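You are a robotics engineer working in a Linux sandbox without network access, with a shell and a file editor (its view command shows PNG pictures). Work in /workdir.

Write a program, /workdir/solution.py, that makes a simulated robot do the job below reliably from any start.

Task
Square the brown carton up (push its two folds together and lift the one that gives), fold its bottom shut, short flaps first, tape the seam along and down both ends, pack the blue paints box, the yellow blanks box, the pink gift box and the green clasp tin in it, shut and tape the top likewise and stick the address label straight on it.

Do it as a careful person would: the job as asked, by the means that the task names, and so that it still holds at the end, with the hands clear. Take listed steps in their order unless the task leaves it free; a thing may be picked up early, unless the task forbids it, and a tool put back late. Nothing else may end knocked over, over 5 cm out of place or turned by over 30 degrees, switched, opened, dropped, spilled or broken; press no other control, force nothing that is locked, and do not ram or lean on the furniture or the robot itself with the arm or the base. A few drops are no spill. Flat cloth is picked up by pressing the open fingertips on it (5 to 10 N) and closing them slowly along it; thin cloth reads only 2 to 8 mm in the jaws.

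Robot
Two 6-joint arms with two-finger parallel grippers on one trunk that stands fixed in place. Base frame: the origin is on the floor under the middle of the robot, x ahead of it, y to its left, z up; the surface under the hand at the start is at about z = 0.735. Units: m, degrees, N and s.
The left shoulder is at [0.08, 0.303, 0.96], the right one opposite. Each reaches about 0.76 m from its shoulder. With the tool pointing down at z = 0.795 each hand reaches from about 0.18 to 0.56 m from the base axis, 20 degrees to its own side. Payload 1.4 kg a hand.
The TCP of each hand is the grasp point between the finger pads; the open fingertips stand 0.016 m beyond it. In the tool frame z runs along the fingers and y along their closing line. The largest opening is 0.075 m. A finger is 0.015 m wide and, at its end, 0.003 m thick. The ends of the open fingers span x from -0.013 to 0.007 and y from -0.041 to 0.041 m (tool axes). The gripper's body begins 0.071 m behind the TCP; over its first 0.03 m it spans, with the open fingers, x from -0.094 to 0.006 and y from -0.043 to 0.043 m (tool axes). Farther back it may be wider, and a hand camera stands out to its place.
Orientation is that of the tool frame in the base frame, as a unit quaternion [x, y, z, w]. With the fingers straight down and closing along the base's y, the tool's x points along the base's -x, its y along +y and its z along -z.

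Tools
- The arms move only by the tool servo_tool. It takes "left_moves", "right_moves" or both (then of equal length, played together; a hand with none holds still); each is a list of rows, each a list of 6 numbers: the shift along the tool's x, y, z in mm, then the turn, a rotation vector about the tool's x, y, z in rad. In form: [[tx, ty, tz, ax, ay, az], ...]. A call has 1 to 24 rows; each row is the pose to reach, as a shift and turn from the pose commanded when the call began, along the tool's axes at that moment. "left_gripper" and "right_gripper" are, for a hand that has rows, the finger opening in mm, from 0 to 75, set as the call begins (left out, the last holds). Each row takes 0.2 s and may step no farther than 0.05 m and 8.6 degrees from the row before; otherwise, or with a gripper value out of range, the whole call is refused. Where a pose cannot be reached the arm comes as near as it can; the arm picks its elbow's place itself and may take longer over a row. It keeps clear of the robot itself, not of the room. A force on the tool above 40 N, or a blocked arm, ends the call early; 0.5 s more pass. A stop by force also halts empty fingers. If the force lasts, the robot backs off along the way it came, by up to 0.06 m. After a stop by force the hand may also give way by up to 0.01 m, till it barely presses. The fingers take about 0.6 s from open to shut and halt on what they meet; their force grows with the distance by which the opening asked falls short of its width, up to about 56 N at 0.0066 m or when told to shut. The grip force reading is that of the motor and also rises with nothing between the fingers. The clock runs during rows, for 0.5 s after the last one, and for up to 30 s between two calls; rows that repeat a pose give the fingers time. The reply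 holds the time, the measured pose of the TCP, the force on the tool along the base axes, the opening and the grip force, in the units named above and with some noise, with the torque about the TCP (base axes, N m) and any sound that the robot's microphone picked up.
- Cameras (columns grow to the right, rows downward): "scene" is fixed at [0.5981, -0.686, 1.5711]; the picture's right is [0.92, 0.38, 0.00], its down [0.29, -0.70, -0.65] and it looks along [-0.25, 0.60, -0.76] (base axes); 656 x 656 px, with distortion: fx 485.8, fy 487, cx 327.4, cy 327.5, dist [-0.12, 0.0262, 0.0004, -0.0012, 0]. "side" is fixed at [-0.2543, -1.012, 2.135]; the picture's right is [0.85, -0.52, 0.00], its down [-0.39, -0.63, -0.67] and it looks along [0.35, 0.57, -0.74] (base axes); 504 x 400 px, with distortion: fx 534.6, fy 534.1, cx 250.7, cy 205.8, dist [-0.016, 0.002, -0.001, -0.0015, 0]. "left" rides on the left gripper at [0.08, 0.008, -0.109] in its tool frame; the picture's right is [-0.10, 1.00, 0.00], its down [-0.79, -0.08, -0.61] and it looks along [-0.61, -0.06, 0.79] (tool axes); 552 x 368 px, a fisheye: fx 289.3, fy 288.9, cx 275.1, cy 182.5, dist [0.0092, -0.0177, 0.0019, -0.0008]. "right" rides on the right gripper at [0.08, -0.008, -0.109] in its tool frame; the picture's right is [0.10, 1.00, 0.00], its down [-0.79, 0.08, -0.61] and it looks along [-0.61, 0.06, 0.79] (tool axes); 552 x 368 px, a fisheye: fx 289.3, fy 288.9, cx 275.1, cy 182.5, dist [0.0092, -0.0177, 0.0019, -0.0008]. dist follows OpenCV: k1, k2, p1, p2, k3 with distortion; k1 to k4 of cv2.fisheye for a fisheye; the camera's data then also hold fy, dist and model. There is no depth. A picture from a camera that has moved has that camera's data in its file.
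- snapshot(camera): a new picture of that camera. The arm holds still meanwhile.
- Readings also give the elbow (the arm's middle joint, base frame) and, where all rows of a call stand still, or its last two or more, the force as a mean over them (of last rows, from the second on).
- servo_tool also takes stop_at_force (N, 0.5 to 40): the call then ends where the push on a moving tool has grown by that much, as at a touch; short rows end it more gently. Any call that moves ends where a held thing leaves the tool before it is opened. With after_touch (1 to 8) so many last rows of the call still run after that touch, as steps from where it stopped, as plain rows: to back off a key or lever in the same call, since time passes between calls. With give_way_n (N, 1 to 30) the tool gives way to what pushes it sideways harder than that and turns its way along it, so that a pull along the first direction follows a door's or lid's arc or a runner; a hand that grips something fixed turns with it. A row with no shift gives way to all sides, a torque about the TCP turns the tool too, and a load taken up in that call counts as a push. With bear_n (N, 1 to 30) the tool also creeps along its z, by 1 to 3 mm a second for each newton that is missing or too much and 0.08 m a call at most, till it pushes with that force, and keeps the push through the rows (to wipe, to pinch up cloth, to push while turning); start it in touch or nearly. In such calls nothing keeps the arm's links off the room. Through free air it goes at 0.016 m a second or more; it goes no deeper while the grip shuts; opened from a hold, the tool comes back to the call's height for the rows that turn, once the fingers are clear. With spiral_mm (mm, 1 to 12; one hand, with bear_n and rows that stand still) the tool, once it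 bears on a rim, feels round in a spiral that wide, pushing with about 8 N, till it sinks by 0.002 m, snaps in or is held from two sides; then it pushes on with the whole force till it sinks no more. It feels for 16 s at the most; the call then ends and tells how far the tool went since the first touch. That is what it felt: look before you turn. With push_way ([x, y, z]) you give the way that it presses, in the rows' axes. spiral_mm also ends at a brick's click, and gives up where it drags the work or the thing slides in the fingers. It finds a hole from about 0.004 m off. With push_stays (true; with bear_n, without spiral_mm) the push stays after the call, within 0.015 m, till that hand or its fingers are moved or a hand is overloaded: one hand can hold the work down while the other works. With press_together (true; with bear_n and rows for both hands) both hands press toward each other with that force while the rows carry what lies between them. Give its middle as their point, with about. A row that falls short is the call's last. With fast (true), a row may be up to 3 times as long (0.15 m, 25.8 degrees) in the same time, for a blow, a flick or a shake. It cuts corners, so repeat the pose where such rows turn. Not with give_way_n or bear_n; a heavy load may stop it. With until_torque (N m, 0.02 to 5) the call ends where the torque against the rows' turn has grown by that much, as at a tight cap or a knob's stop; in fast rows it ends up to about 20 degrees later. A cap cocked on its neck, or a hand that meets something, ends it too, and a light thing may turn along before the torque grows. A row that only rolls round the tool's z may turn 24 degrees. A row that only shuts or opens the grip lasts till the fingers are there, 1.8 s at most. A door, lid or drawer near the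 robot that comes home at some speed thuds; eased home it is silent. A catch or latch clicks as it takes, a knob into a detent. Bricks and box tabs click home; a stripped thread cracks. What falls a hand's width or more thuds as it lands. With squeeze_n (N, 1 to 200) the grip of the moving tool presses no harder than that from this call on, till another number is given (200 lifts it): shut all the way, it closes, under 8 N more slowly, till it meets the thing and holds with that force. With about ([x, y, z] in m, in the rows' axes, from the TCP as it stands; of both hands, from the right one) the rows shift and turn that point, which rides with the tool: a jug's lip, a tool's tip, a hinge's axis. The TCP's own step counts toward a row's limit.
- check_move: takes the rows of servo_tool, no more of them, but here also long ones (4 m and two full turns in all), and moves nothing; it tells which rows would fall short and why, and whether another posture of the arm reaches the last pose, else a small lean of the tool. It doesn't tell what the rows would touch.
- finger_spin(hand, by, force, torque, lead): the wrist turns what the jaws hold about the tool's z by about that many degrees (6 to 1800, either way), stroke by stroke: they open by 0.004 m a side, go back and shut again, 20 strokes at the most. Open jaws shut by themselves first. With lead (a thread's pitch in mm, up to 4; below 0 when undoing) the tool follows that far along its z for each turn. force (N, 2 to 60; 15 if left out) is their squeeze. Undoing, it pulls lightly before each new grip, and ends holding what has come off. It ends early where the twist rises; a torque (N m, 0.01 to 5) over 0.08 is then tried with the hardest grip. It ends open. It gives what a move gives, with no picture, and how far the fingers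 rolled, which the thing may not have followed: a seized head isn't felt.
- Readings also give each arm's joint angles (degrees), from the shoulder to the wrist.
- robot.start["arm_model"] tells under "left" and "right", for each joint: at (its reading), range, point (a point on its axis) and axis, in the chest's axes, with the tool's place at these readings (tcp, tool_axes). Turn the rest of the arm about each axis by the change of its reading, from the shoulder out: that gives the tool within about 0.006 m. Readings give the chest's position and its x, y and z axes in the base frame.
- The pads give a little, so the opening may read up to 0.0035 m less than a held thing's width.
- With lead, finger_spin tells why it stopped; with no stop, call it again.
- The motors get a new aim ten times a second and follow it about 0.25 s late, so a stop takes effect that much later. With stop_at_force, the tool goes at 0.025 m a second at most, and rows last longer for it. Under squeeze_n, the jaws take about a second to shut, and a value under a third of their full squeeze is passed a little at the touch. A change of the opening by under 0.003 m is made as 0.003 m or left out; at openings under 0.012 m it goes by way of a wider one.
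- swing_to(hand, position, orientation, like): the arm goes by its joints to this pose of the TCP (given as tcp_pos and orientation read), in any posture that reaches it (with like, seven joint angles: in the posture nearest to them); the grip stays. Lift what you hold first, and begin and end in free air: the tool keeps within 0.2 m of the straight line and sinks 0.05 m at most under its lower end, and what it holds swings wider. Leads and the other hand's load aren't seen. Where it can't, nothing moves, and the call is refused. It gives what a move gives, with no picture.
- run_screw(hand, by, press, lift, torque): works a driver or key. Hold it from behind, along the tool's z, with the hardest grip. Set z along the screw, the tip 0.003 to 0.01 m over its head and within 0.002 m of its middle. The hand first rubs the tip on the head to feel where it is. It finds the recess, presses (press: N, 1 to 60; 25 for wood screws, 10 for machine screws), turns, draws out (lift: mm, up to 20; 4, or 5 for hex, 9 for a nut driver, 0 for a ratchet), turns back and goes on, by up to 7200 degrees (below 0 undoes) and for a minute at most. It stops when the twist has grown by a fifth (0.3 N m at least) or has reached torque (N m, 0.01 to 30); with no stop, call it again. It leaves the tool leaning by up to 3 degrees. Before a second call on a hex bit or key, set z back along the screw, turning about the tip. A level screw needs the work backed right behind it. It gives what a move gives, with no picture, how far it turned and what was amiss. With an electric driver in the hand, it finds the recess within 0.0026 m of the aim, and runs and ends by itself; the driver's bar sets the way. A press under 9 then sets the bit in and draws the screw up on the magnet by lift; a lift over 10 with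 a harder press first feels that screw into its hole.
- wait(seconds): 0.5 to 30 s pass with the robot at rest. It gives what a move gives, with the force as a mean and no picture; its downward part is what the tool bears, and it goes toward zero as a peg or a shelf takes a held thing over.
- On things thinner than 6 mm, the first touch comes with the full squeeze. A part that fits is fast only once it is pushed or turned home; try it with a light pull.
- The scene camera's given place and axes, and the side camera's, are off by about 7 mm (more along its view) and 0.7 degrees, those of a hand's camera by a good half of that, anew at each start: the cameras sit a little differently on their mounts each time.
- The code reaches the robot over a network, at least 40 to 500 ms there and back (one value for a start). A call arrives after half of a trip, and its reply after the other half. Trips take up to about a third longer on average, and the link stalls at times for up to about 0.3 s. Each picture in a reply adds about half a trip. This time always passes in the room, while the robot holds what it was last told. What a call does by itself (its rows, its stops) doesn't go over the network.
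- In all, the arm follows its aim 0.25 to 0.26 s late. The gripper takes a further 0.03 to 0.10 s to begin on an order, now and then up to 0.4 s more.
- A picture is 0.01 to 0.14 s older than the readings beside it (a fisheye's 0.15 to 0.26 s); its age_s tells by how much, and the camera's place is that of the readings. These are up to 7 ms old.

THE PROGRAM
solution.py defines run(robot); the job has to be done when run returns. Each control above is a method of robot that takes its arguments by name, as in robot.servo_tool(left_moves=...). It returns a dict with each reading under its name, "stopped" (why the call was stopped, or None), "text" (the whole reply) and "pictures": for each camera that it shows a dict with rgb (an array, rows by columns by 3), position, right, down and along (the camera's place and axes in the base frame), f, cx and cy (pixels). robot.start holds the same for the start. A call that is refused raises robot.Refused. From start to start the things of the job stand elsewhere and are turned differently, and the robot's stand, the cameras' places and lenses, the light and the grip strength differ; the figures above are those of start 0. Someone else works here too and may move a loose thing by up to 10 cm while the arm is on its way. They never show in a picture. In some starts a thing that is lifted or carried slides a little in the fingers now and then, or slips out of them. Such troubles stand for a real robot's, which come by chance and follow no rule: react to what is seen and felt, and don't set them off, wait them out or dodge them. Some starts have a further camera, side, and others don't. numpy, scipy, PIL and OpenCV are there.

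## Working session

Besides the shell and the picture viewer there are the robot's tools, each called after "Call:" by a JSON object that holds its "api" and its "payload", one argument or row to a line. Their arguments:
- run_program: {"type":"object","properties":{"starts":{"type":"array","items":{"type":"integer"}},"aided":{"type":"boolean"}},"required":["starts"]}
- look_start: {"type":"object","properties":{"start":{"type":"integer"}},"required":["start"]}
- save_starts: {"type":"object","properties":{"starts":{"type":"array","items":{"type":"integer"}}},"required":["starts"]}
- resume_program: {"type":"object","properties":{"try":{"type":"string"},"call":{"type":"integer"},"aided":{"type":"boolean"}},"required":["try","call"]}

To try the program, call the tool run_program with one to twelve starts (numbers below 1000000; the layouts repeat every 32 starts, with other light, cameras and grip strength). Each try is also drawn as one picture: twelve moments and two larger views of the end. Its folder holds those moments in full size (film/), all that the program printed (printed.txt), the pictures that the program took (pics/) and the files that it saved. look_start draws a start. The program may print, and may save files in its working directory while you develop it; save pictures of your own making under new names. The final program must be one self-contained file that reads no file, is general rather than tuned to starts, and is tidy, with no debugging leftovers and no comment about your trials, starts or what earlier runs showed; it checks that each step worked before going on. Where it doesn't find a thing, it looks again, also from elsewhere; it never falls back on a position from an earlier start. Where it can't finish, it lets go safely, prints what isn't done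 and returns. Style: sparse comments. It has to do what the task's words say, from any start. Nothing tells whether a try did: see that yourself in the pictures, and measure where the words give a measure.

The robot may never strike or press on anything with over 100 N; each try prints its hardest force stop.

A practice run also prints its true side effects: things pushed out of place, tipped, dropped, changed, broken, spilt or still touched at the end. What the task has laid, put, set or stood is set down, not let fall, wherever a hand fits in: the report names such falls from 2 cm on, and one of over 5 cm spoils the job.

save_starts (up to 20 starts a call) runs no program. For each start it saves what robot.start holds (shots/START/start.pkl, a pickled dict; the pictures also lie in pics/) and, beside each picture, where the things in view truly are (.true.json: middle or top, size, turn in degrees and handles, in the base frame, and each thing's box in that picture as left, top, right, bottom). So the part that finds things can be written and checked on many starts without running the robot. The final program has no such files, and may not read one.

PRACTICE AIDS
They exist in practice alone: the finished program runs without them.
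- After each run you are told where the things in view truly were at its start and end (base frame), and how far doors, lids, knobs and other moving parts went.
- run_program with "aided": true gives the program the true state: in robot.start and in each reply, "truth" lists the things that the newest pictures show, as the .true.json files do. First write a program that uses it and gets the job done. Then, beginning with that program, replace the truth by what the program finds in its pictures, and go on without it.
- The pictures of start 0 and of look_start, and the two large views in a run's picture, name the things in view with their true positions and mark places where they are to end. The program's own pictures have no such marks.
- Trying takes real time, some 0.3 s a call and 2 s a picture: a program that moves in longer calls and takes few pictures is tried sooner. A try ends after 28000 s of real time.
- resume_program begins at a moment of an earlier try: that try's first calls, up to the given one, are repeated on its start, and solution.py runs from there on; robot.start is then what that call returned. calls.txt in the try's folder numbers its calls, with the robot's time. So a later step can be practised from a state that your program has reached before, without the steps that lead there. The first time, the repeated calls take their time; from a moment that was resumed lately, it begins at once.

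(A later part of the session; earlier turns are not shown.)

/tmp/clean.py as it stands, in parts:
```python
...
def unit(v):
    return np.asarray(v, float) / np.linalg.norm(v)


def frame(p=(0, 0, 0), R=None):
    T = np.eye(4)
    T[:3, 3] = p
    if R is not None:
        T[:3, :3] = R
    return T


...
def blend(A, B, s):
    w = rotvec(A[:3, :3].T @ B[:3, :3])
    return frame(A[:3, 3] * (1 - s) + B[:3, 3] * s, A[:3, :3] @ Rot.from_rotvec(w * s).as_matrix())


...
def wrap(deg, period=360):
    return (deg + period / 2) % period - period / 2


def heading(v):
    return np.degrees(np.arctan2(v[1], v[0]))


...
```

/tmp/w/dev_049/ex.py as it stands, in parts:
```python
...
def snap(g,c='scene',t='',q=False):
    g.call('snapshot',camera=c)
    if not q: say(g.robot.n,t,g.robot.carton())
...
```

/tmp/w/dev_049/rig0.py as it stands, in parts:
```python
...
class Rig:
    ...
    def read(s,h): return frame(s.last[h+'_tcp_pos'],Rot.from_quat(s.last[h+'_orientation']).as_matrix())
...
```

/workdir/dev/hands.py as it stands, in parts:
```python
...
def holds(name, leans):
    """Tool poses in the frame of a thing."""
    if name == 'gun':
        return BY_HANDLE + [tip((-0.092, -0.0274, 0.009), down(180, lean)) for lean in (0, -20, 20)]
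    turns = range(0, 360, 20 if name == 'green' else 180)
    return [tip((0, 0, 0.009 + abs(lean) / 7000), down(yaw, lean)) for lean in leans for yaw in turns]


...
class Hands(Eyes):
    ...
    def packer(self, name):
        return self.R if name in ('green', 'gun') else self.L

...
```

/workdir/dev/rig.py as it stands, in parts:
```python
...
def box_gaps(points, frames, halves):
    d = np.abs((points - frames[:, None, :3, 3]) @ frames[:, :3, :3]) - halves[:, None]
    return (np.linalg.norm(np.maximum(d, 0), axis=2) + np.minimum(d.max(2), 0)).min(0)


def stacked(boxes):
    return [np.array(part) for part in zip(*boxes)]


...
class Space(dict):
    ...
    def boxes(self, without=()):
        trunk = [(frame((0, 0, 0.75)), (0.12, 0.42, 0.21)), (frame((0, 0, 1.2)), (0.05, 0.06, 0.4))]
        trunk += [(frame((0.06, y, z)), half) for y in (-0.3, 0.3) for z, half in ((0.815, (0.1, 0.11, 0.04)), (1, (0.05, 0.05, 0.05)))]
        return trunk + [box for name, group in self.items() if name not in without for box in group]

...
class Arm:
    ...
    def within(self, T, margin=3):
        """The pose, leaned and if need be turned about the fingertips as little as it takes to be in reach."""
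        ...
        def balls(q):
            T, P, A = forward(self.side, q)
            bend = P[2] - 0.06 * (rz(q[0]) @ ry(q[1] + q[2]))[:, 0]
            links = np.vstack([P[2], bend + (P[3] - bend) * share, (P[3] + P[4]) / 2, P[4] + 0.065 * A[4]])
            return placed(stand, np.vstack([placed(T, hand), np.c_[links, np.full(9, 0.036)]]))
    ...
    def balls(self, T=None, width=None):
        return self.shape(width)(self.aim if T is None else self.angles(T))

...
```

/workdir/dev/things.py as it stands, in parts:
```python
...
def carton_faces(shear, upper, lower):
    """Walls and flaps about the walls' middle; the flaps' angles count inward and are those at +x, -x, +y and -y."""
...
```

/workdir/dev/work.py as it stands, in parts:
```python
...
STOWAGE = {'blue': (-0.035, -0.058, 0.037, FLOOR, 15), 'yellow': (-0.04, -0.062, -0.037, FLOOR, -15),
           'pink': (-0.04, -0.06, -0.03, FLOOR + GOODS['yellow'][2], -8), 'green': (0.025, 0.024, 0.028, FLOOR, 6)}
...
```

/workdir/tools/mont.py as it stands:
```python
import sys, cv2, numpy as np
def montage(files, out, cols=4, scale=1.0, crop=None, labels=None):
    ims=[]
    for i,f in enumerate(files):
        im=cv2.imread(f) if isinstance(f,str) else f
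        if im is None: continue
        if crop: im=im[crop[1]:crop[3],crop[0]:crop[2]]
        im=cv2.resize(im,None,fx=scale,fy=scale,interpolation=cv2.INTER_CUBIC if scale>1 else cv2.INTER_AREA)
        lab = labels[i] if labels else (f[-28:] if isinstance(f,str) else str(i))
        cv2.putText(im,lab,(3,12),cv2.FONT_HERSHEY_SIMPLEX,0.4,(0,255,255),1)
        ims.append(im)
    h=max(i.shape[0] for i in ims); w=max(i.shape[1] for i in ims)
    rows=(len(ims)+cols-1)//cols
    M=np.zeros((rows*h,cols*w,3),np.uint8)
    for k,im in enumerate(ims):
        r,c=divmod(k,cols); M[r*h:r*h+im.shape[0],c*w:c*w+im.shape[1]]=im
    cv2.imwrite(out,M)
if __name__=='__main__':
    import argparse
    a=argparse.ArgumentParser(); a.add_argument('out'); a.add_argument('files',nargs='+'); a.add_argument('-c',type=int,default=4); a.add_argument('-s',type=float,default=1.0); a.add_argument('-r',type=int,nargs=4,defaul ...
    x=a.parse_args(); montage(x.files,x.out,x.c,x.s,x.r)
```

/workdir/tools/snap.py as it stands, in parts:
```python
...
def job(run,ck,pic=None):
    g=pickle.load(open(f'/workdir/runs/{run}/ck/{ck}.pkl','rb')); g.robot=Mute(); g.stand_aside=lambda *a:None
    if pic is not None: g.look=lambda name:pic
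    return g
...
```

View /workdir/runs/109_start329/film.png

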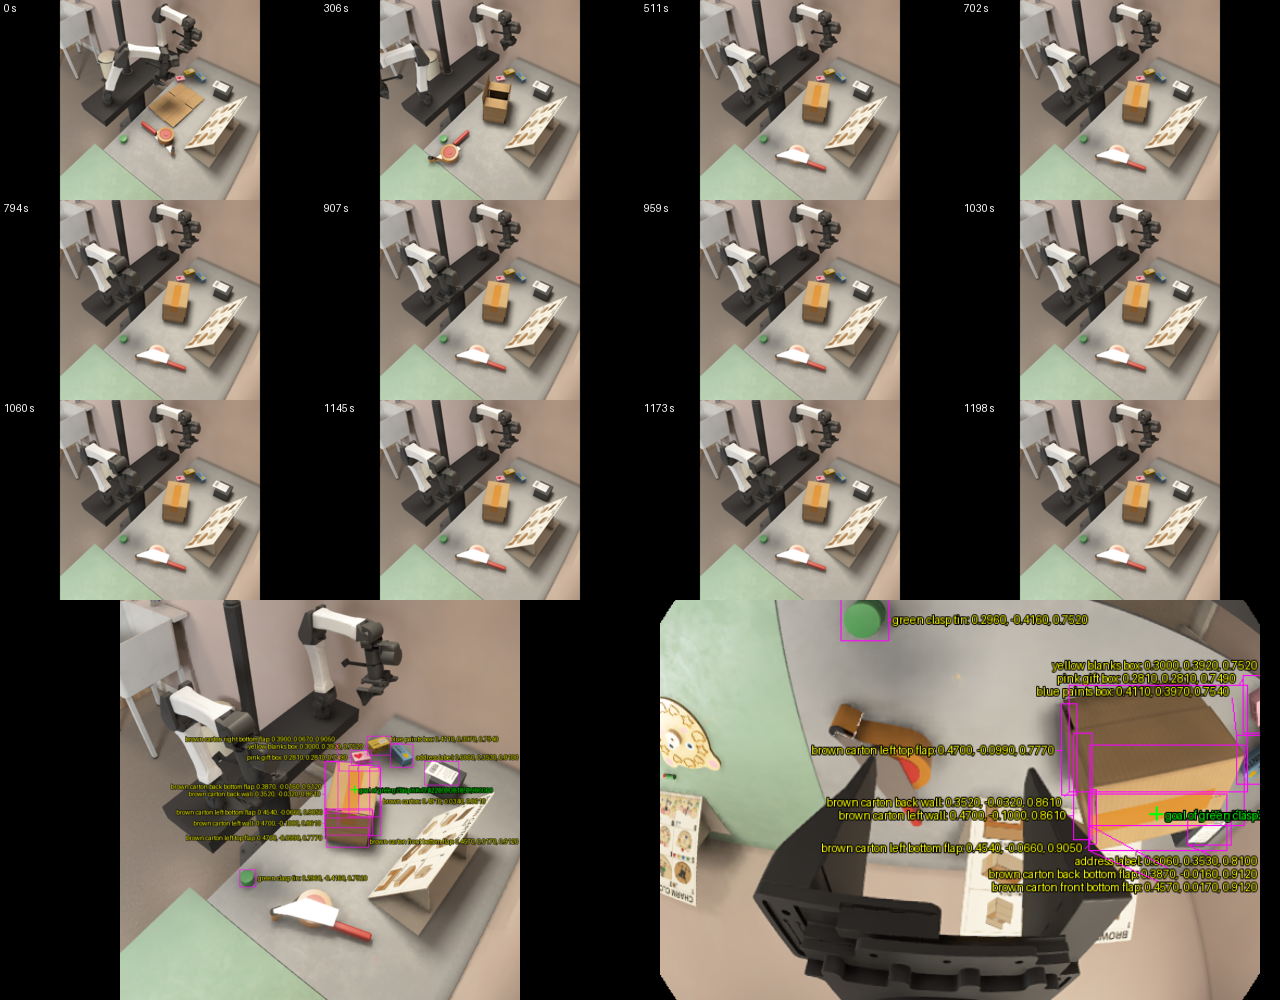

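```bash
cd /workdir && grep -n -A14 "^STOP" runs/109_start329/log.txt | cut -c1-200 | head -24; grep -n "saw gun\|lies" runs/109_start329/log.txt | cut -c1-160 | head -14; ls runs/109_start329/ck; cat dev/things.py
```

```text
131:STOP stopped in row 18 (right hand): the held thing left the tool; the commanded pose is now the measured one
132-!! move_gun (array([  0.4 ,  -0.47, -95.  ]),) the held thing left the tool
133- ~~~~~^^^^^^^^^^^^^^^^^^^
134-  File "/workdir/dev/rig.py", line 265, in send
135-    self.play({arm: poses + (ends[arm] or poses[-1:] * max(map(len, ends.values()))) for arm, poses in orders.items()}, jaws, **options)
136-    ~~~~~~~~~^^^^^^^^^^^^^^^^^^^^^^^^^^^^^^^^^^^^^^^^^^^^^^^^^^^^^^^^^^^^^^^^^^^^^^^^^^^^^^^^^^^^^^^^^^^^^^^^^^^^^^^^^^^^^^^^^^^^^^^^^^^
137-  File "/workdir/dev/rig.py", line 289, in play
138-    raise Failure(r['stopped'].split(';')[0].split(': ')[-1])
139-rig.Failure: the held thing left the tool
140-
141-  lies 0.31/45 0.58/63 0.20/22 0.32/36
142-  not gun (array([  0.663,  -0.362, 196.015]), np.float64(0.58), 63, np.float64(0.99))
143-  not gun (array([  0.663,  -0.362, 196.015]), np.float64(0.58), 63, np.float64(0.99))
144-  lies 0.23/41 0.44/58 0.23/35 0.21/28
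145-  not gun (array([  0.668,  -0.359, 198.538]), np.float64(0.44), 58, np.float64(0.79))
26:70 saw gun [ 0.504 -0.237 -3.408] 0.91/127 err [ 0.  -2.1 -0.4]
34:75 saw gun [ 0.504 -0.238 -3.482] 0.84/124 err [-0.2 -3.8 -0.5]
36:92 saw gun [  0.405  -0.473 -95.492] 0.78/119 err [ 2.2 -4.  -0.5]
105:211 saw gun [  0.402  -0.47  -95.325] 0.94/116 err [-1.1 -1.5 -0.3]
141:  lies 0.31/45 0.58/63 0.20/22 0.32/36
144:  lies 0.23/41 0.44/58 0.23/35 0.21/28
147:  lies 0.31/45 0.58/63 0.20/22 0.32/36
150:  lies 0.40/66 0.54/68 0.26/39 0.35/29
153:  lies 0.31/44 0.58/63 0.20/22 0.32/36
156:  lies 0.12/13 0.06/11 0.10/15
159:  lies 0.31/45 0.61/67 0.21/23 0.32/36
160:258 saw gun [  0.663  -0.362 196.029] 0.61/67 err [119.9  26.4  -2. ]
161:!! move_gun (array([  0.4 ,  -0.47, -95.  ]),) the tape gun cannot be taken as it lies
170:    raise Failure(f'the {WORDS[name]} cannot be taken as it lies')
135.pkl
171.pkl
217.pkl
70.pkl
92.pkl
from see import *

HALF_LONG, HALF_SHORT, FLAP, CARD = 0.11, 0.075, 0.076, 0.0035
GOODS = {'blue': (0.095, 0.045, 0.038), 'yellow': (0.085, 0.05, 0.034), 'pink': (0.07, 0.05, 0.028), 'green': (0.047, 0.047, 0.034)}
LABEL_HIGH = 0.075
OPEN, SHUT, FLAT = (0, 0, 0, 0), (90, 90, 90, 90), np.eye(4)


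def flat_faces():
    """The carton lying flat: the fold that gives at -y, the bottom flaps at -x."""
    def face(x0, x1, y0, y1):
        return 'card', [(x, y, np.interp(y, (0.035, 0.185), (0.0128, 0.007))) for x, y in oblong(x0, x1, y0, y1)]

    faces = [face(-0.051, 0.051, -0.185, 0.035), face(-0.047, 0.047, 0.035, 0.185)]
    for s in (-1, 1):
        faces += [face(s * 0.051, s * 0.127, -0.182, 0.032), face(s * 0.047, s * 0.123, 0.038, 0.182)]
    return faces


def carton_faces(shear, upper, lower):
    """Walls and flaps about the walls' middle; the flaps' angles count inward and are those at +x, -x, +y and -y."""
    across, faces = rz(-shear)[:, 1] * HALF_SHORT, []
    ends = ((1, -1), (1, 1)), ((-1, 1), (-1, -1)), ((1, 1), (-1, 1)), ((-1, -1), (1, -1))
    for pair, high, above, below in zip(ends, (0.047, 0.047, 0.051, 0.051), upper, lower):
        a, b = (vec(i * HALF_LONG, 0, 0) + j * across for i, j in pair)
        along = unit(b - a)
        out = vec(along[1], -along[0], 0)
        a, b = a + (out - along) * CARD / 2, b + (out + along) * CARD / 2
        faces.append([a - high * UP, b - high * UP, b + high * UP, a + high * UP])
        for way, angle in ((UP, np.radians(above)), (-UP, np.radians(below))):
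            p, q = a + 0.004 * along + high * way, b - 0.004 * along + high * way
            flap = (FLAP + CARD / 2 * np.sin(angle)) * (np.cos(angle) * way - np.sin(angle) * out)
            faces.append([p, q, q + flap, p + flap])
    return np.array(faces)


def carton_shape(pose, lower):
    """The carton by x, y, yaw, shear and the angles of its upper flaps; pose gives its frame from them."""
    return Shape([('card', face) for face in carton_faces(0, OPEN, lower)], lambda x: at(pose(x), carton_faces(x[3], x[4:], lower)))


def carton_bulk(B, upper, lower):
    boxes = [(B, (0.112, 0.077, 0.053))]
    for k, face in enumerate(at(B, carton_faces(0, upper, lower))):
        if k % 3:
            along, out = face[1] - face[0], face[3] - face[0]
            R = np.column_stack([unit(along), unit(out), unit(np.cross(along, out))])
            boxes.append((frame(face.mean(0), R), (np.linalg.norm(along) / 2, FLAP / 2, CARD / 2)))
    return boxes


def tube(x):
    """The frame of the carton that lies where the flat one lay and has been raised to a shear."""
    middle = rx(-x[3]) @ vec(0, 0, HALF_SHORT) + (0, HALF_SHORT, CARD / 2)
    return planar(x) @ frame(middle, np.array([(0, 0, 1), (1, 0, 0), (0, 1, 0)]))


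def goods_faces(tint):
    long, wide, high = GOODS[tint]
    return prism(tint, circle(0, 0, long / 2) if long == wide else oblong(-long / 2, long / 2, -wide / 2, wide / 2), 0, high)


SHAPES = {tint: Shape(goods_faces(tint)) for tint in GOODS}
SHAPES['flat'] = Shape(flat_faces())
SHAPES['gun'] = Shape(prism('red', oblong(-0.189, -0.06, -0.0374, -0.0174), 0.016, 0.043) + prism('roll', circle(0, 0, 0.0535), 0.006, 0.054)
                      + [('red', [(*p, 0.0545) for p in circle(0, 0, 0.036)])])
SHAPES['label'] = Shape([('white', [(*p, LABEL_HIGH) for p in oblong(-0.057, 0.057, -0.038, 0.038)])]
                        + prism('dark', oblong(-0.024, 0.084, -0.059, 0.059), 0, 0.0726))

# The room that each thing takes, as boxes (middle, half sizes) in its own frame.
BULK = {tint: [((0, 0, size[2] / 2), np.divide(size, 2))] for tint, size in GOODS.items()}
BULK['flat'] = [((0, 0, 0.006), (0.127, 0.185, 0.007))]
BULK['gun'] = [((-0.124, -0.027, 0.029), (0.066, 0.012, 0.016)), ((0, 0, 0.029), (0.05, 0.05, 0.029)),
               ((0.078, -0.025, 0.029), (0.04, 0.046, 0.029))]
BULK['label'] = [((0.03, 0, 0.038), (0.056, 0.06, 0.038)), ((0, 0, 0.07), (0.057, 0.038, 0.007))]


def bulk_of(name, x, lie=FLAT):
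    return [(planar(x) @ lie @ frame(middle), half) for middle, half in BULK[name]]


def resting(name, R):
    """The frame of a thing that is turned by R and rests on z = 0, with the part that is grasped over the origin."""
    middle = R @ BULK[name][0][0]
    return frame((-middle[0], -middle[1], -(SHAPES[name].faces @ R[2]).min()), R)


# The ways in which a thing may come to lie when it is dropped.
LIES = {tint: [FLAT, resting(tint, rx(90)), resting(tint, ry(90))][:3 - (tint == 'green')] for tint in GOODS}
LIES['gun'] = [FLAT] + [resting('gun', R) for R in (rx(180), rx(-90) @ rz(-21.6), rx(90) @ rz(6.6))]
```

```bash
cd /workdir && sed -n '/##### packing/,$p' runs/109_start325/log.txt | grep -v "^ *File\|^    \|^Traceback\|^$\|\^\^\|^rig.Fail" | cut -c1-190 | head -70; ls runs/109_start325/ck
```

```text
##### packing 473
475 carton [ 0.431 -0.004] [114.   0.   1.  -1.   2.  -0.] 0.95/162/1.0 0.75/88/1.0 | C[0.513, 0.037, 0.787] y-65 t90 bwk=89.8 lbf=91 lw=90.2
480 saw blue [ 0.412  0.391 81.839] 1.00/128 err [-4.1  0.5 -0.2]
485 took blue 0.0448 [-0.001 -0.    -0.002]
488 carton [ 0.431 -0.004] [114.   0.   1.  -0.   2.  -0.] 0.96/163/1.0 0.82/95/1.0 | C[0.513, 0.037, 0.787] y-65 t90 bbfk=90.2 bwk=89.8 fbf=90.4 lbf=91 lw=90.2
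495 in l lag [ 3. -1. -3.] P [ 0. -0. -1.] 
496 set l lag [-3.  1.  1.] P [ 1. -1. -1.] 
498 out l lag [ 3. -3.  3.] P [-0.  0. -1.] 
  inside blue 101.8284
== checkpoint 499 blue
504 saw yellow [  0.268   0.343 -63.578] 1.00/99 err [-6.1 -2.1 -0.6]
510 took yellow 0.049 [-0.    -0.    -0.001]
513 carton [ 0.431 -0.004] [114.   0.   1.  -0.   3.  -0.] 0.96/163/1.0 0.79/92/1.0 | C[0.513, 0.037, 0.787] y-65 t90 bbfk=90.2 bwk=89.8 fbf=90.3 lbf=90.4 lw=90.2
519 in l lag [-2.  6.  9.] P [  7.  -5. -11.] 
520 set l lag [18. -2. 88.] P [ 27. -16. -38.] 
!! stow ('yellow',) the yellow blanks box does not go in
525 carton [ 0.441 -0.004] [116.  -0.   5.  -0.   2.  -0.] 0.96/121/0.8 0.82/75/0.8 | C[0.523, 0.038, 0.787] y-64 t90 bbfk=90.2 bwk=89.8 fbf=90.3 lbf=90 ltf=4.8 lw=90.2 rbf=90 rw=90.2
531 in l lag [-1. -1. 13.] P [  7.  -4. -10.] 
532 set l lag [21. -2. 87.] P [ 25. -15. -35.] 
!! stow ('yellow',) the yellow blanks box does not go in
537 carton [ 0.456 -0.004] [117.  -0.   9.  -0.   3.  -0.] 0.98/125/0.8 0.92/83/0.8 | C[0.536, 0.041, 0.787] y-62 t90 bbfk=90.1 bwk=89.8 fbf=90.3 lbf=90 ltf=8.8 lw=90.2 rbf=90 rw=90.2
542 in l lag [-0. -6. 13.] P [ 6. -3. -8.] 
543 set l lag [ 5.  6. 12.] P [ 4. -3. -6.] 
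545 out l lag [ 4. -5.  1.] P [-1.  1.  1.] 
  inside yellow 55.25434
== checkpoint 546 yellow
552 saw pink [0.528 0.341 4.682] 1.00/111 err [-2.  -5.8 -0.3]
558 took pink 0.0482 [-0.     0.002 -0.002]
561 carton [ 0.478 -0.043] [114.  -0.   9.  -2.   3.   0.] 0.83/129/1.0 0.80/87/1.0 | C[0.561, -0.004, 0.787] y-66 t90 bbfk=90.1 bwk=89.8 fbf=90.2 lbf=89.9 ltf=28.7 lw=90.2
566 in l lag [ 5. -2.  5.] P [ 1. -1. -2.] 
567 set l lag [ 3.  4. 13.] P [ 2. -3. -5.] 
569 out l lag [ 3. -0.  4.] P [-1.  0.  0.] 
  inside pink 49.350296
== checkpoint 570 pink
576 saw green [ 0.318 -0.521  0.   ] 0.77/71 err [-19.9 -11.8   0. ]
581 took green 0.0456 [-0.    -0.001 -0.002]
584 carton [ 0.483 -0.047] [116.  -0.  27.  -1.   3.  -4.] 0.96/72/0.5 0.91/101/1.0 | C[0.566, -0.004, 0.787] y-64 t90 bwk=89.8 lbf=89.9 ltf=28.7 lw=90.2 rw=90.2
592 in r lag [12.  7. 14.] P [ -0.   1. -10.] 
593 set r lag [11.  2. 31.] P [  1.   2. -13.] 
!! stow ('green',) the green clasp tin does not go in
598 carton [ 0.473 -0.01 ] [116.  -1.  35.  -1.   3.  -2.] 0.89/103/0.7 0.96/92/0.9 | C[0.555, 0.033, 0.787] y-64 t90 bbfk=90 bwk=89.8 fbf=90.2 ltf=37.5 lw=90.2 rbf=89.8 rw=90.2
603 in r lag [2. 1. 2.] P [-0.  0. -0.] 
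604 set r lag [ 12. -14.  38.] P [  0.   3. -11.] 
!! stow ('green',) the green clasp tin does not go in
609 carton [0.468 0.009] [115.   0.  38.  -2.   2.  -2.] 0.89/95/0.7 0.89/88/0.9 | C[0.551, 0.05, 0.787] y-65 t90 bbfk=90 bwk=89.8 fbf=90.1 ltf=39.5 lw=90.2 rbf=89.8 rw=90.2
614 in r lag [-1.  1. -2.] P [ 0.  0. -2.] 
615 set r lag [ 13. -15.  35.] P [  1.   3. -13.] 
!! stow ('green',) the green clasp tin does not go in
620 carton [0.458 0.034] [114.   1.  42.  -3.   2.  -3.] 0.90/90/0.6 0.89/89/0.9 | C[0.542, 0.073, 0.787] y-66 t90 bbfk=90 bwk=89.8 fbf=90.1 ltf=41.9 lw=90.2 rbf=89.8 rw=90.2
624 in r lag [2. 2. 1.] P [ 1.  1. -6.] 
625 set r lag [13.  1. 41.] P [  0.   2. -10.] 
!! stow ('green',) the green clasp tin does not go in
FAILED packing the green clasp tin does not go in Traceback (most recent call last):
During handling of the above exception, another exception occurred:
642 saw green [ 0.322 -0.528  0.   ] 0.67/62 err [-15.5 -15.7   0. ]
646 saw gun [ 0.438 -0.438 64.726] 0.74/111 err [-15.4  -7.   -0.3]
652 took gun 0.0218 [ 0.     0.002 -0.002]
665 saw gun [ 0.49  -0.337 -2.986] 0.80/113 err [ -9.5 -10.2  -1. ]
real time 1324
121.pkl
189.pkl
227.pkl
282.pkl
333.pkl
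370.pkl
394.pkl
440.pkl
473.pkl
499.pkl
546.pkl
570.pkl
75.pkl
```

```bash
cd /workdir && awk '$1>=485 && $1<=521' runs/109_start325/trace.txt | cut -c1-215 | head -32; ls runs/109_start325/snaps | grep png | awk -F_ '$1>=484 && $1<=600' | tr '\n' ' '; ls runs/109_start325/film; grep -n "adjusted\|saw yellow\|saw blue\|saw pink" runs/109_start325/log.txt | cut -c1-250 | head
```

```text
485 485 fetch/take/grip l 4 ok q [  6.  34. 116.  23.  29. -74.] dq [-0.2  0.3  0.2 -0.3  0.4  0.2] push [0. 0. 0.] P [-0.1  0.   0.5] F [-0.1 -1.5  4.2] lag 9 w 0.0448
486 486 fetch/take/move l 4 ok q [  6.  24. 111.  38.  29. -74.] dq [-0.2  0.1  0.1 -1.1  0.4  0. ] push [0. 0. 0.] P [-0.6  0.   0. ] F [-0.2  0.2 -3.4] lag 17 w 0.0448
489 490 attempt/stow/travel l 18 ok q [-37.  38.  58.  57. -14.  25.] dq [-0.2  0.3  0.4 -0.4  0.3 -0.7] push [0. 0. 0.] P [-0.4  0.7  1.6] F [-6.3  4.5 -4.3] lag 6 w 0.0448
491 491 attempt/stow/settle l 1 ok q [-37.  38.  58.  57. -14.  25.] dq [-0.3  0.5 -0.1  0.1  0.2 -0.1] push [0. 0. 0.] P [-0.   0.5  1.1] F [-6.   4.2 -4.6] lag 5 w 0.0448
492 492 attempt/stow/settle l 2 ok q [-37.  38.  58.  57. -14.  25.] dq [-0.2  0.  -0.2  0.2  0.2  0. ] push [0. 0. 0.] P [0.2 0.2 0.1] F [ 1.4 -1.5 -2.8] lag 27 w 0.0448
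493 493 attempt/stow/move l 10 ok q [-37.  48.  69.  41. -26.  19.] dq [ 0.1  0.9 -0.6  0.5  0.5  0.1] push [0. 0. 0.] P [-0.  -0.3  0.2] F [-5.3  4.6 -2. ] lag 13 w 0.0448
494 494 attempt/stow/settle l 1 ok q [-37.  48.  69.  41. -26.  19.] dq [-0.   0.9 -0.8  0.4  0.1  0. ] push [0. 0. 0.] P [ 0.1 -0.1 -0.1] F [-4.7  4.4 -0.5] lag 11 w 0.0448
495 495 attempt/stow/settle l 2 ok q [-37.  48.  69.  41. -26.  19.] dq [ 0.1  0.9 -0.9  0.1  0.1  0. ] push [0. 0. 0.] P [ 0.1 -0.4 -0.6] F [ 6.7 -3.5 -2.2] lag 25 w 0.0448
496 496 attempt/stow/move l 9 ok q [-38.  56.  75.  27. -26.  19.] dq [-0.  -0.1 -0.3  1.2 -0.2 -0.2] push [0. 0. 0.] P [ 0.7 -0.8 -1.3] F [-5.4  4.6  2.9] lag 12 w 0.0448
497 497 attempt/stow/grip l 3 ok q [-38.  56.  75.  27. -26.  19.] dq [-0.1  0.2 -0.3  0.3 -0.3 -0.4] push [0. 0. 0.] P [ 0.4 -0.   0.2] F [-1.8  2.2  2.3] lag 10 w 0.0558
498 498 attempt/stow/move l 13 ok q [-37.  38.  58.  57. -14.  25.] dq [ 0.  -0.  -0.3 -0.7 -0.2 -0.1] push [0. 0. 0.] P [-0.2  0.2 -0.6] F [-0.9  0.  -2.7] lag 16 w 0.0558
502 502 fetch/take/travel l 19 ok q [ 29.  -2. 143.  43. -35.  95.] dq [-0.7 -0.   0.4 -0.1  0.5 -1.3] push [0. 0. 0.] P [-0.6  1.5  3.3] F [ 1.6  0.3 -0.1] lag 6 w 0.0738
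503 503 fetch/take/settle l 1 ok q [ 29.  -2. 143.  43. -35.  95.] dq [-0.7 -0.1  0.4 -0.8  0.2 -0.7] push [0. 0. 0.] P [-1.3  1.6  3.6] F [ 3.4  0.9 -0.1] lag 3 w 0.0738
505 505 fetch/take/move l 2 ok q [ 30.   4. 145.  34. -35.  95.] dq [-0.7  0.1  0.4  0.1  0.  -0.4] push [0. 0. 0.] P [-0.9  2.1  3.9] F [ 1.8 -0.6  1.3] lag 3 w 0.0738
506 506 fetch/take/settle l 1 ok q [ 30.   4. 145.  34. -35.  95.] dq [-0.5  0.2  0.4 -0.7  0.  -0.4] push [0. 0. 0.] P [-1.4  1.7  4.4] F [ 1.  -0.8  0.9] lag 2 w 0.0738
507 507 fetch/take/settle l 2 ok q [ 30.   4. 145.  34. -35.  95.] dq [-0.  -0.2  0.5 -0.6 -0.1 -0.8] push [0. 0. 0.] P [-1.1  1.6  3.3] F [ 0.8 -0.3 -2.5] lag 10 w 0.0738
508 508 fetch/take/move l 4 ok q [ 30.  13. 148.  22. -35.  95.] dq [ 0.2 -0.   0.4  0.2  0.  -0.6] push [0. 0. 0.] P [0.4 0.1 0.4] F [0.3 0.3 1.8] lag 3 w 0.0738
509 509 fetch/take/move l 1 ok q [ 30.  16. 149.  18. -35.  95.] dq [ 0.   0.   0.1  0.3 -0.1 -0.6] push [0. 0. 0.] P [ 0.3  0.1 -0.3] F [ 0.4 -0.3  2.4] lag 3 w 0.0738
510 510 fetch/take/grip l 4 ok q [ 30.  16. 149.  18. -35.  95.] dq [ 0.   0.   0.4 -0.9 -0.1 -0.6] push [0. 0. 0.] P [-0.6  0.6  2.5] F [0.9 1.3 2.7] lag 4 w 0.049
511 511 fetch/take/move l 4 ok q [ 30.  -0. 142.  41. -35.  95.] dq [ 0.1 -0.5  0.5 -1.4 -0.2 -0.9] push [0. 0. 0.] P [-0.8 -0.1  0.9] F [-0.6 -1.  -2.8] lag 9 w 0.049
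514 514 attempt/stow/travel l 18 ok q [-37.  34.  66.  49. -16.  23.] dq [-0.3  0.8 -0.5 -0.2  0.   0.8] push [0. 0. 0.] P [-0.3  1.   1.2] F [-5.5  3.6 -2.3] lag 9 w 0.049
515 515 attempt/stow/settle l 1 ok q [-37.  34.  66.  49. -16.  23.] dq [-0.4  0.9 -0.7 -0.2  0.3  0.1] push [0. 0. 0.] P [-0.3  1.   1.2] F [-6.2  4.2 -2.8] lag 9 w 0.049
516 516 attempt/stow/settle l 2 ok q [-37.  34.  66.  49. -16.  23.] dq [ 0.   0.7 -0.3 -0.3  0.2 -0. ] push [0. 0. 0.] P [-0.5  0.3  0.7] F [ 5.9 -3.7  1.1] lag 21 w 0.049
517 517 attempt/stow/move l 10 ok q [-39.  41.  85.  17.  -4.  29.] dq [-0.3 -1.5 -0.4  3.2  1.7  0. ] push [0. 0. 0.] P [ 4.6 -3.6 -6.5] F [-3.7  0.9  8.2] lag 24 w 0.049
518 518 attempt/stow/settle l 1 ok q [-39.  41.  85.  17.  -4.  29.] dq [-0.3 -1.5 -0.4  2.9  2.2  0.1] push [0. 0. 0.] P [ 4.4 -3.6 -6.6] F [-3.7  0.9  8.1] lag 24 w 0.049
519 519 attempt/stow/settle l 2 ok q [-39.  41.  85.  17.  -4.  29.] dq [-0.4 -1.2 -0.4  2.4  2.2  0.1] push [0. 0. 0.] P [  7.   -5.1 -10.6] F [-5.3 -0.8 12.8] lag 35 w 0.049
520 520 attempt/stow/move l 9 ok q [-40.  50.  90.   3.  -4.  29.] dq [-1.8 -8.  -4.9  9.4  7.9  3.4] push [0. 0. 0.] P [ 26.5 -16.5 -37.5] F [-13.1   0.8  33.5] lag 93 w 0.049
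521 521 attempt/stow/move l 13 ok q [-37.  34.  66.  49. -16.  23.] dq [-0.1 -0.2  0.1 -1.6  0.3  0.1] push [0. 0. 0.] P [-1.   0.9  0.4] F [-5.7  3.  -2.8] lag 6 w 0.049
0487_scene.png 0488_side.png 0499_left.png 0500_scene.png 0501_side.png 0504_left.png 0512_scene.png 0513_side.png 0524_scene.png 0525_side.png 0536_scene.png 0537_side.png 0546_left.png 0547_scene.png 0548_side.png 0552_left.png 0560_scene.png 0561_side.png 0570_left.png 0572_scene.png 0573_side.png 0576_right.png 0583_scene.png 0584_side.png 0597_scene.png 0598_side.png 00_0s.png
01_85s.png
02_202s.png
03_448s.png
04_544s.png
05_678s.png
06_757s.png
07_836s.png
08_897s.png
09_1018s.png
10_1108s.png
11_1227s.png
24:  adjusted [ 0.41  -0.099 26.971] misses [2.6 1.4 2.9 1.1 1.2 2.2 1.2 2.1 0.6 1.3 1.8 3.1 1.5 1.1 1.1 0.7 1.5 1.4 1.  1.7] prior 47.0
27:75 saw blue [ 0.405  0.382 82.122] 0.93/67 err [-11.4  -8.8   0.1]
28:75 saw yellow [  0.262   0.337 -64.896] 0.93/39 err [-11.5  -8.4  -1.9]
29:75 saw pink [  0.375   0.162 -11.786] 0.88/60 err [-11.7  -8.8  -0.8]
35:81 saw pink [  0.378   0.165 -11.408] 1.00/102 err [-9.1 -5.7 -0.4]
37:99 saw pink [0.532 0.341 4.527] 1.00/102 err [ 1.5 -6.  -0.5]
215:480 saw blue [ 0.412  0.391 81.839] 1.00/128 err [-4.1  0.5 -0.2]
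223:504 saw yellow [  0.268   0.343 -63.578] 1.00/99 err [-6.1 -2.1 -0.6]
253:552 saw pink [0.528 0.341 4.682] 1.00/111 err [-2.  -5.8 -0.3]
```

```bash
cd /workdir && for d in runs/109_start3{26,27,33,35} runs/106_start{293,294,303,306,314}; do echo $d; grep -E "^[0-9]+ (in|set) " $d/log.txt | sed 's/ lag//; s/ P / /' | cut -d' ' -f2- | tr -s ' ' | tr '\n' ';' | cut -c1-420; echo; done; cat tools/snap.py; sed -n 1,60p dev/geo.py
```

```text
runs/109_start326
in l [7. 3. 6.] [-0. -2. -0.] ;set l [-3. -2. 4.] [ 1. 0. -0.] ;in l [ 1. 1. -2.] [-1. 0. 1.] ;set l [1. 0. 4.] [ 1. -1. -2.] ;in l [ 3. -2. 1.] [-0. 0. -0.] ;set l [1. 0. 3.] [-0. 0. 0.] ;in r [2. 6. 4.] [ 0. -0. -2.] ;set r [-2. 5. 4.] [ 1. -1. -1.] ;

runs/109_start327
in l [ 2. -4. 2.] [-0. 1. 1.] ;set l [-4. 1. -0.] [0. 0. 0.] ;in l [-1. 0. -2.] [ 0. -0. -0.] ;set l [-1. 2. 1.] [ 1. -1. -1.] ;in l [ 0. -1. -1.] [-0. 1. 1.] ;set l [ 1. -2. 2.] [ 0. -0. -1.] ;in r [-1. 0. -2.] [ 0. -0. 1.] ;set r [-1. 2. 2.] [ 0. -0. -0.] ;

runs/109_start333
in l [ 2. -1. -1.] [-0. 0. 0.] ;set l [-1. 1. 1.] [ 0. -1. -1.] ;in l [ 1. 3. -2.] [-1. -0. 1.] ;set l [0. 5. 1.] [ 0. -1. -1.] ;in l [ 2. -1. 0.] [-0. -0. -0.] ;set l [2. 1. 1.] [ 0. -0. -1.] ;in r [1. 1. 1.] [-0. -0. -0.] ;set r [4. 7. 5.] [-0. -1. -2.] ;

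runs/109_start335
in l [-1. -1. -2.] [0. 1. 1.] ;set l [-2. -2. 1.] [0. 1. 1.] ;in l [ 4. -3. 2.] [-0. 0. -1.] ;set l [ 2. -1. 6.] [ 0. -0. -1.] ;in l [ 1. -1. 2.] [-0. 0. 0.] ;set l [1. 1. 3.] [ 0. -0. -0.] ;in r [1. 2. 2.] [-0. -0. -1.] ;set r [0. 5. 4.] [ 0. -0. -2.] ;

runs/106_start293
in l [ 2. -1. -1.] [-0. 0. 0.] ;set l [ 1. -1. 1.] [-0. -0. -0.] ;in l [ 1. 2. -1.] [-0. -0. -0.] ;set l [3. 0. 4.] [ 0. -0. -1.] ;in l [ 1. -2. 0.] [ 0. 0. -0.] ;set l [0. 1. 0.] [-1. 0. 1.] ;in r [ 1. 1. -0.] [-0. -0. -0.] ;set r [4. 6. 5.] [-0. -0. -2.] ;

runs/106_start294
in l [ 1. -0. -3.] [-0. 0. 1.] ;set l [ 0. -2. 2.] [0. 0. 0.] ;in l [-0. 2. 3.] [ 0. -0. -1.] ;set l [1. 1. 3.] [ 0. -0. -1.] ;in l [ 1. -1. -0.] [-0. 0. 1.] ;set l [ 1. -1. 1.] [-0. 0. 0.] ;in r [-2. 3. -2.] [ 0. -0. -2.] ;set r [2. 7. 6.] [ 0. -1. -2.] ;

runs/106_start303
in l [ 1. 0. -1.] [-0. -0. -0.] ;set l [-0. -0. 2.] [ 0. -1. -1.] ;in l [ 3. 0. -0.] [ 0. -0. -0.] ;set l [4. 0. 5.] [ 1. -1. -2.] ;in l [ 5. -1. 1.] [-1. -0. 0.] ;set l [3. 0. 3.] [ 0. -0. -1.] ;in r [-1. -1. -3.] [-0. -0. 1.] ;set r [3. 5. 5.] [-0. -0. -2.] ;

runs/106_start306
in l [ 1. -2. -2.] [-0. 0. 1.] ;set l [ 0. -1. 0.] [ 0. -0. -1.] ;in l [-0. 1. -3.] [-0. 0. 0.] ;set l [-1. 2. 1.] [ 0. -0. -1.] ;in l [ 2. -0. -1.] [-0. 0. 0.] ;set l [3. 0. 1.] [-0. -0. -0.] ;in r [-3. -0. -2.] [ 0. -0. 2.] ;set r [2. 7. 6.] [ 0. -0. -3.] ;

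runs/106_start314
in l [ 1. 1. -2.] [-0. 0. 1.] ;set l [-2. 2. 1.] [ 0. -0. 0.] ;in l [ 0. 0. -2.] [-0. 0. 1.] ;set l [-0. 3. 2.] [-0. -0. 0.] ;in l [ 2. 1. -1.] [-0. 0. 1.] ;set l [2. 2. 1.] [-0. -0. -0.] ;in r [ 1. 2. -0.] [ 0. -0. -1.] ;set r [2. 5. 5.] [ 0. -0. -4.] ;

"""offline: a Job whose look() replays a saved picture"""
import sys,os,glob; sys.path.insert(0,'/workdir/dev'); os.makedirs('/tmp/dry',exist_ok=True); os.chdir('/tmp/dry')
from vt import *
from work import *
import harness
def load(run,n):
    f=glob.glob(f'/workdir/runs/{run}/snaps/{n:04d}_*.pkl')[0]; d,T,blind,cast,truth=pickle.load(open(f,'rb'))
    d=dict(d,rgb=cv2.imread(f[:-3]+'png')[:,:,::-1]); p=Picture(d,T,blind.astype(float),cast); p.truth=truth; return p
class Mute:
    n=0
    def __getattr__(s,k): return lambda *a,**b:''
def job(run,ck,pic=None):
    g=pickle.load(open(f'/workdir/runs/{run}/ck/{ck}.pkl','rb')); g.robot=Mute(); g.stand_aside=lambda *a:None
    if pic is not None: g.look=lambda name:pic
    return g
harness._log=sys.stdout
import math
import numpy as np
import cv2
from scipy.spatial.transform import Rotation as Rot


def vec(*a):
    return np.array(a, float)


def unit(v):
    return np.asarray(v, float) / np.linalg.norm(v)


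def frame(p=(0, 0, 0), R=None):
    T = np.eye(4)
    T[:3, 3] = p
    if R is not None:
        T[:3, :3] = R
    return T


def turn(axis, deg):
    return cv2.Rodrigues(unit(axis) * np.radians(deg))[0]


def rx(deg):
    c, s = math.cos(math.radians(deg)), math.sin(math.radians(deg))
    return np.array([(1, 0, 0), (0, c, -s), (0, s, c)])


def ry(deg):
    c, s = math.cos(math.radians(deg)), math.sin(math.radians(deg))
    return np.array([(c, 0, s), (0, 1, 0), (-s, 0, c)])


def rz(deg):
    c, s = math.cos(math.radians(deg)), math.sin(math.radians(deg))
    return np.array([(c, -s, 0), (s, c, 0), (0, 0, 1)])


def inv(T):
    return frame(-T[:3, :3].T @ T[:3, 3], T[:3, :3].T)


def at(T, p):
    return np.asarray(p, float) @ T[:3, :3].T + T[:3, 3]


def rotvec(R):
    return Rot.from_matrix(R).as_rotvec()


def twist(x):
    return frame(x[:3], cv2.Rodrigues(np.array(x[3:6], float))[0])


def shifted(T, d):
    return frame(T[:3, 3] + d, T[:3, :3])
```

```bash
cd /workdir && cat > /tmp/t1.py <<'E'
exec(open('/workdir/tools/snap.py').read())
g=job('109_start325',499)
print(g.box[:3,3],heading(g.box[:3,0]),g.upper)
names=['walls','+x up','+x lo','-x up','-x lo','+y up','+y lo','-y up','-y lo']
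def report(name,lean,dx=0,tl=None,pitch=0):
    arm=g.packer(name); F=up(g.box,TABLE-g.box[2,3]); entry,x,y,z,tilt=STOWAGE[name]
    h=holds(name,[lean])[0]; h=h@frame(R=np.eye(3)); arm.width=GRIP_WIDTH[name]
    facing=heading(-h[:3,0]); hold=frame(R=rz(90+90*arm.side-facing+wrap(facing,180)*(name!='green')))@h
    def pose(x,y,z,share=1.,margin=0): return arm.within(F@frame((x,y,z),rx(tilt*share))@hold,margin)
    z+=0.025*abs(np.sin(np.radians(tilt)))
    way=[pose(entry,0,0.215,0,6),pose(entry,0.6*y,0.137,0.6,4),pose(x+0.002,y,0.097,1,2),pose(x+0.002,y,z+0.01)]
    faces=at(g.box,carton_faces(0,OPEN,SHUT)); boxes=[]
    for k,face in enumerate(faces):
        if k%3<2:
            a,o=face[1]-face[0],face[3]-face[0]; R=np.column_stack([unit(a),unit(o),unit(np.cross(a,o))]); boxes.append((frame(face.mean(0),R),(np.linalg.norm(a)/2,np.linalg.norm(o)/2,CARD/2)))
    out=[]
    for a,b in zip(way,way[1:]):
        best=[(9,0)]*4
        for s in np.linspace(0,1,8):
            B=arm.balls(blend(a,b,s))
            for w in range(4):
                d=box_gaps(B[:,:3],*stacked(boxes[2*w:2*w+2]))-B[:,3]; best[w]=min(best[w],(d.min(),int(d.argmin())-len(B)))
        out.append(' '.join('%3d(%d)'%(d*1000,i) for d,i in best))
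    print(name,lean,' | '.join(out),' lens',(at(inv(F),at(way[2],LENS))*1000).round(0),(at(inv(F),at(way[3],LENS))*1000).round(0))
for n in ('blue','yellow','pink'):
    for l in (20,25,30,35): report(n,l)
for l in (5,10,15): report('green',l)
E
python3 /tmp/t1.py; python3 tools/mont.py /tmp/a.png runs/109_start325/snaps/05{12,24,36,47,60,83}_scene.png runs/109_start325/snaps/05{46,70}_left.png runs/109_start325/snaps/0504_left.png -c 3 -s 0.7
```

```text
[ 0.431 -0.004  0.788] 114.38476840322349 [ 0.883 -0.269  2.44  -0.153]
blue 20  44(-12)  48(-33)  25(-42)  47(-28) |  22(-12)   9(-25)  13(-32)  34(-16) |  16(-12)   1(-22)  13(-32)  23(-1)  lens [ 71.  10. 198.] [ 71.  10. 126.]
blue 25  32(-12)  54(-33)  24(-42)  46(-28) |  11(-12)  18(-25)  13(-32)  34(-16) |   8(-12)  11(-23)  13(-32)  25(-22)  lens [ 79.  13. 188.] [ 79.  13. 116.]
blue 30  20(-12)  58(-39)  24(-42)  46(-28) |   0(-12)  26(-25)  12(-32)  34(-16) |   2(-12)  22(-24)  12(-32)  24(-22)  lens [ 86.  16. 177.] [ 86.  16. 105.]
blue 35   8(-12)  62(-39)  24(-42)  45(-28) |  -9(-12)  35(-25)  12(-32)  34(-16) |  -3(-12)  31(-25)  12(-32)  24(-22)  lens [ 91.  19. 165.] [91. 19. 93.]
yellow 20  46(-12)  44(-36)  45(-32)  22(-40) |  25(-12)   6(-29)  34(-18)  11(-28) |  20(-12)  -2(-22)  26(-24)  11(-28)  lens [ 67. -10. 198.] [ 67. -10. 126.]
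yellow 25  33(-12)  49(-41)  44(-32)  22(-40) |  14(-12)  14(-29)  34(-18)  11(-28) |  12(-12)   7(-24)  25(-24)  10(-28)  lens [ 75. -13. 188.] [ 75. -13. 116.]
yellow 30  21(-12)  53(-41)  43(-32)  22(-40) |   4(-12)  22(-29)  34(-18)  10(-28) |   6(-12)  18(-24)  24(-24)  10(-28)  lens [ 82. -16. 177.] [ 82. -16. 105.]
yellow 35   9(-12)  57(-41)  43(-32)  22(-40) |  -6(-12)  31(-29)  34(-18)   9(-28) |   0(-12)  27(-25)  24(-24)   9(-28)  lens [ 87. -19. 165.] [ 87. -19.  93.]
pink 20  47(-12)  45(-36)  47(-38)  23(-40) |  25(-12)  11(-29)  42(-18)   7(-28) |  18(-12)   1(-24)  34(-24)   7(-28)  lens [ 69. -15. 201.] [ 69. -15. 160.]
pink 25  34(-12)  50(-41)  47(-38)  23(-40) |  13(-12)  19(-29)  41(-18)   7(-28) |  10(-12)  12(-24)  34(-24)   7(-28)  lens [ 77. -17. 190.] [ 77. -17. 149.]
pink 30  22(-12)  54(-41)  46(-32)  23(-35) |   3(-12)  27(-29)  41(-18)   7(-28) |   4(-12)  21(-29)  34(-24)   7(-28)  lens [ 84. -18. 179.] [ 84. -18. 138.]
pink 35   9(-12)  58(-41)  45(-32)  22(-35) |  -6(-12)  34(-36)  40(-18)   7(-28) |  -1(-12)  29(-29)  34(-24)   7(-28)  lens [ 89. -20. 167.] [ 89. -20. 126.]
green 5  42(-36)  76(-12)  23(-35)  51(-38) |  16(-29)  42(-12)   8(-28)  45(-18) |   0(-24)  14(-12)   7(-16)   1(-1)  lens [-73.  14. 229.] [-73.  14. 153.]
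green 10  46(-36)  66(-12)  25(-40)  49(-38) |  24(-29)  29(-12)   8(-28)  45(-18) |  10(-24)   4(-12)   7(-16)   4(-1)  lens [-83.  15. 220.] [-83.  15. 145.]
green 15  52(-36)  55(-12)  25(-40)  49(-38) |  32(-29)  17(-12)   8(-28)  45(-18) |  20(-23)  -4(-12)   7(-16)   5(-1)  lens [-93.  16. 211.] [-93.  16. 135.]
```

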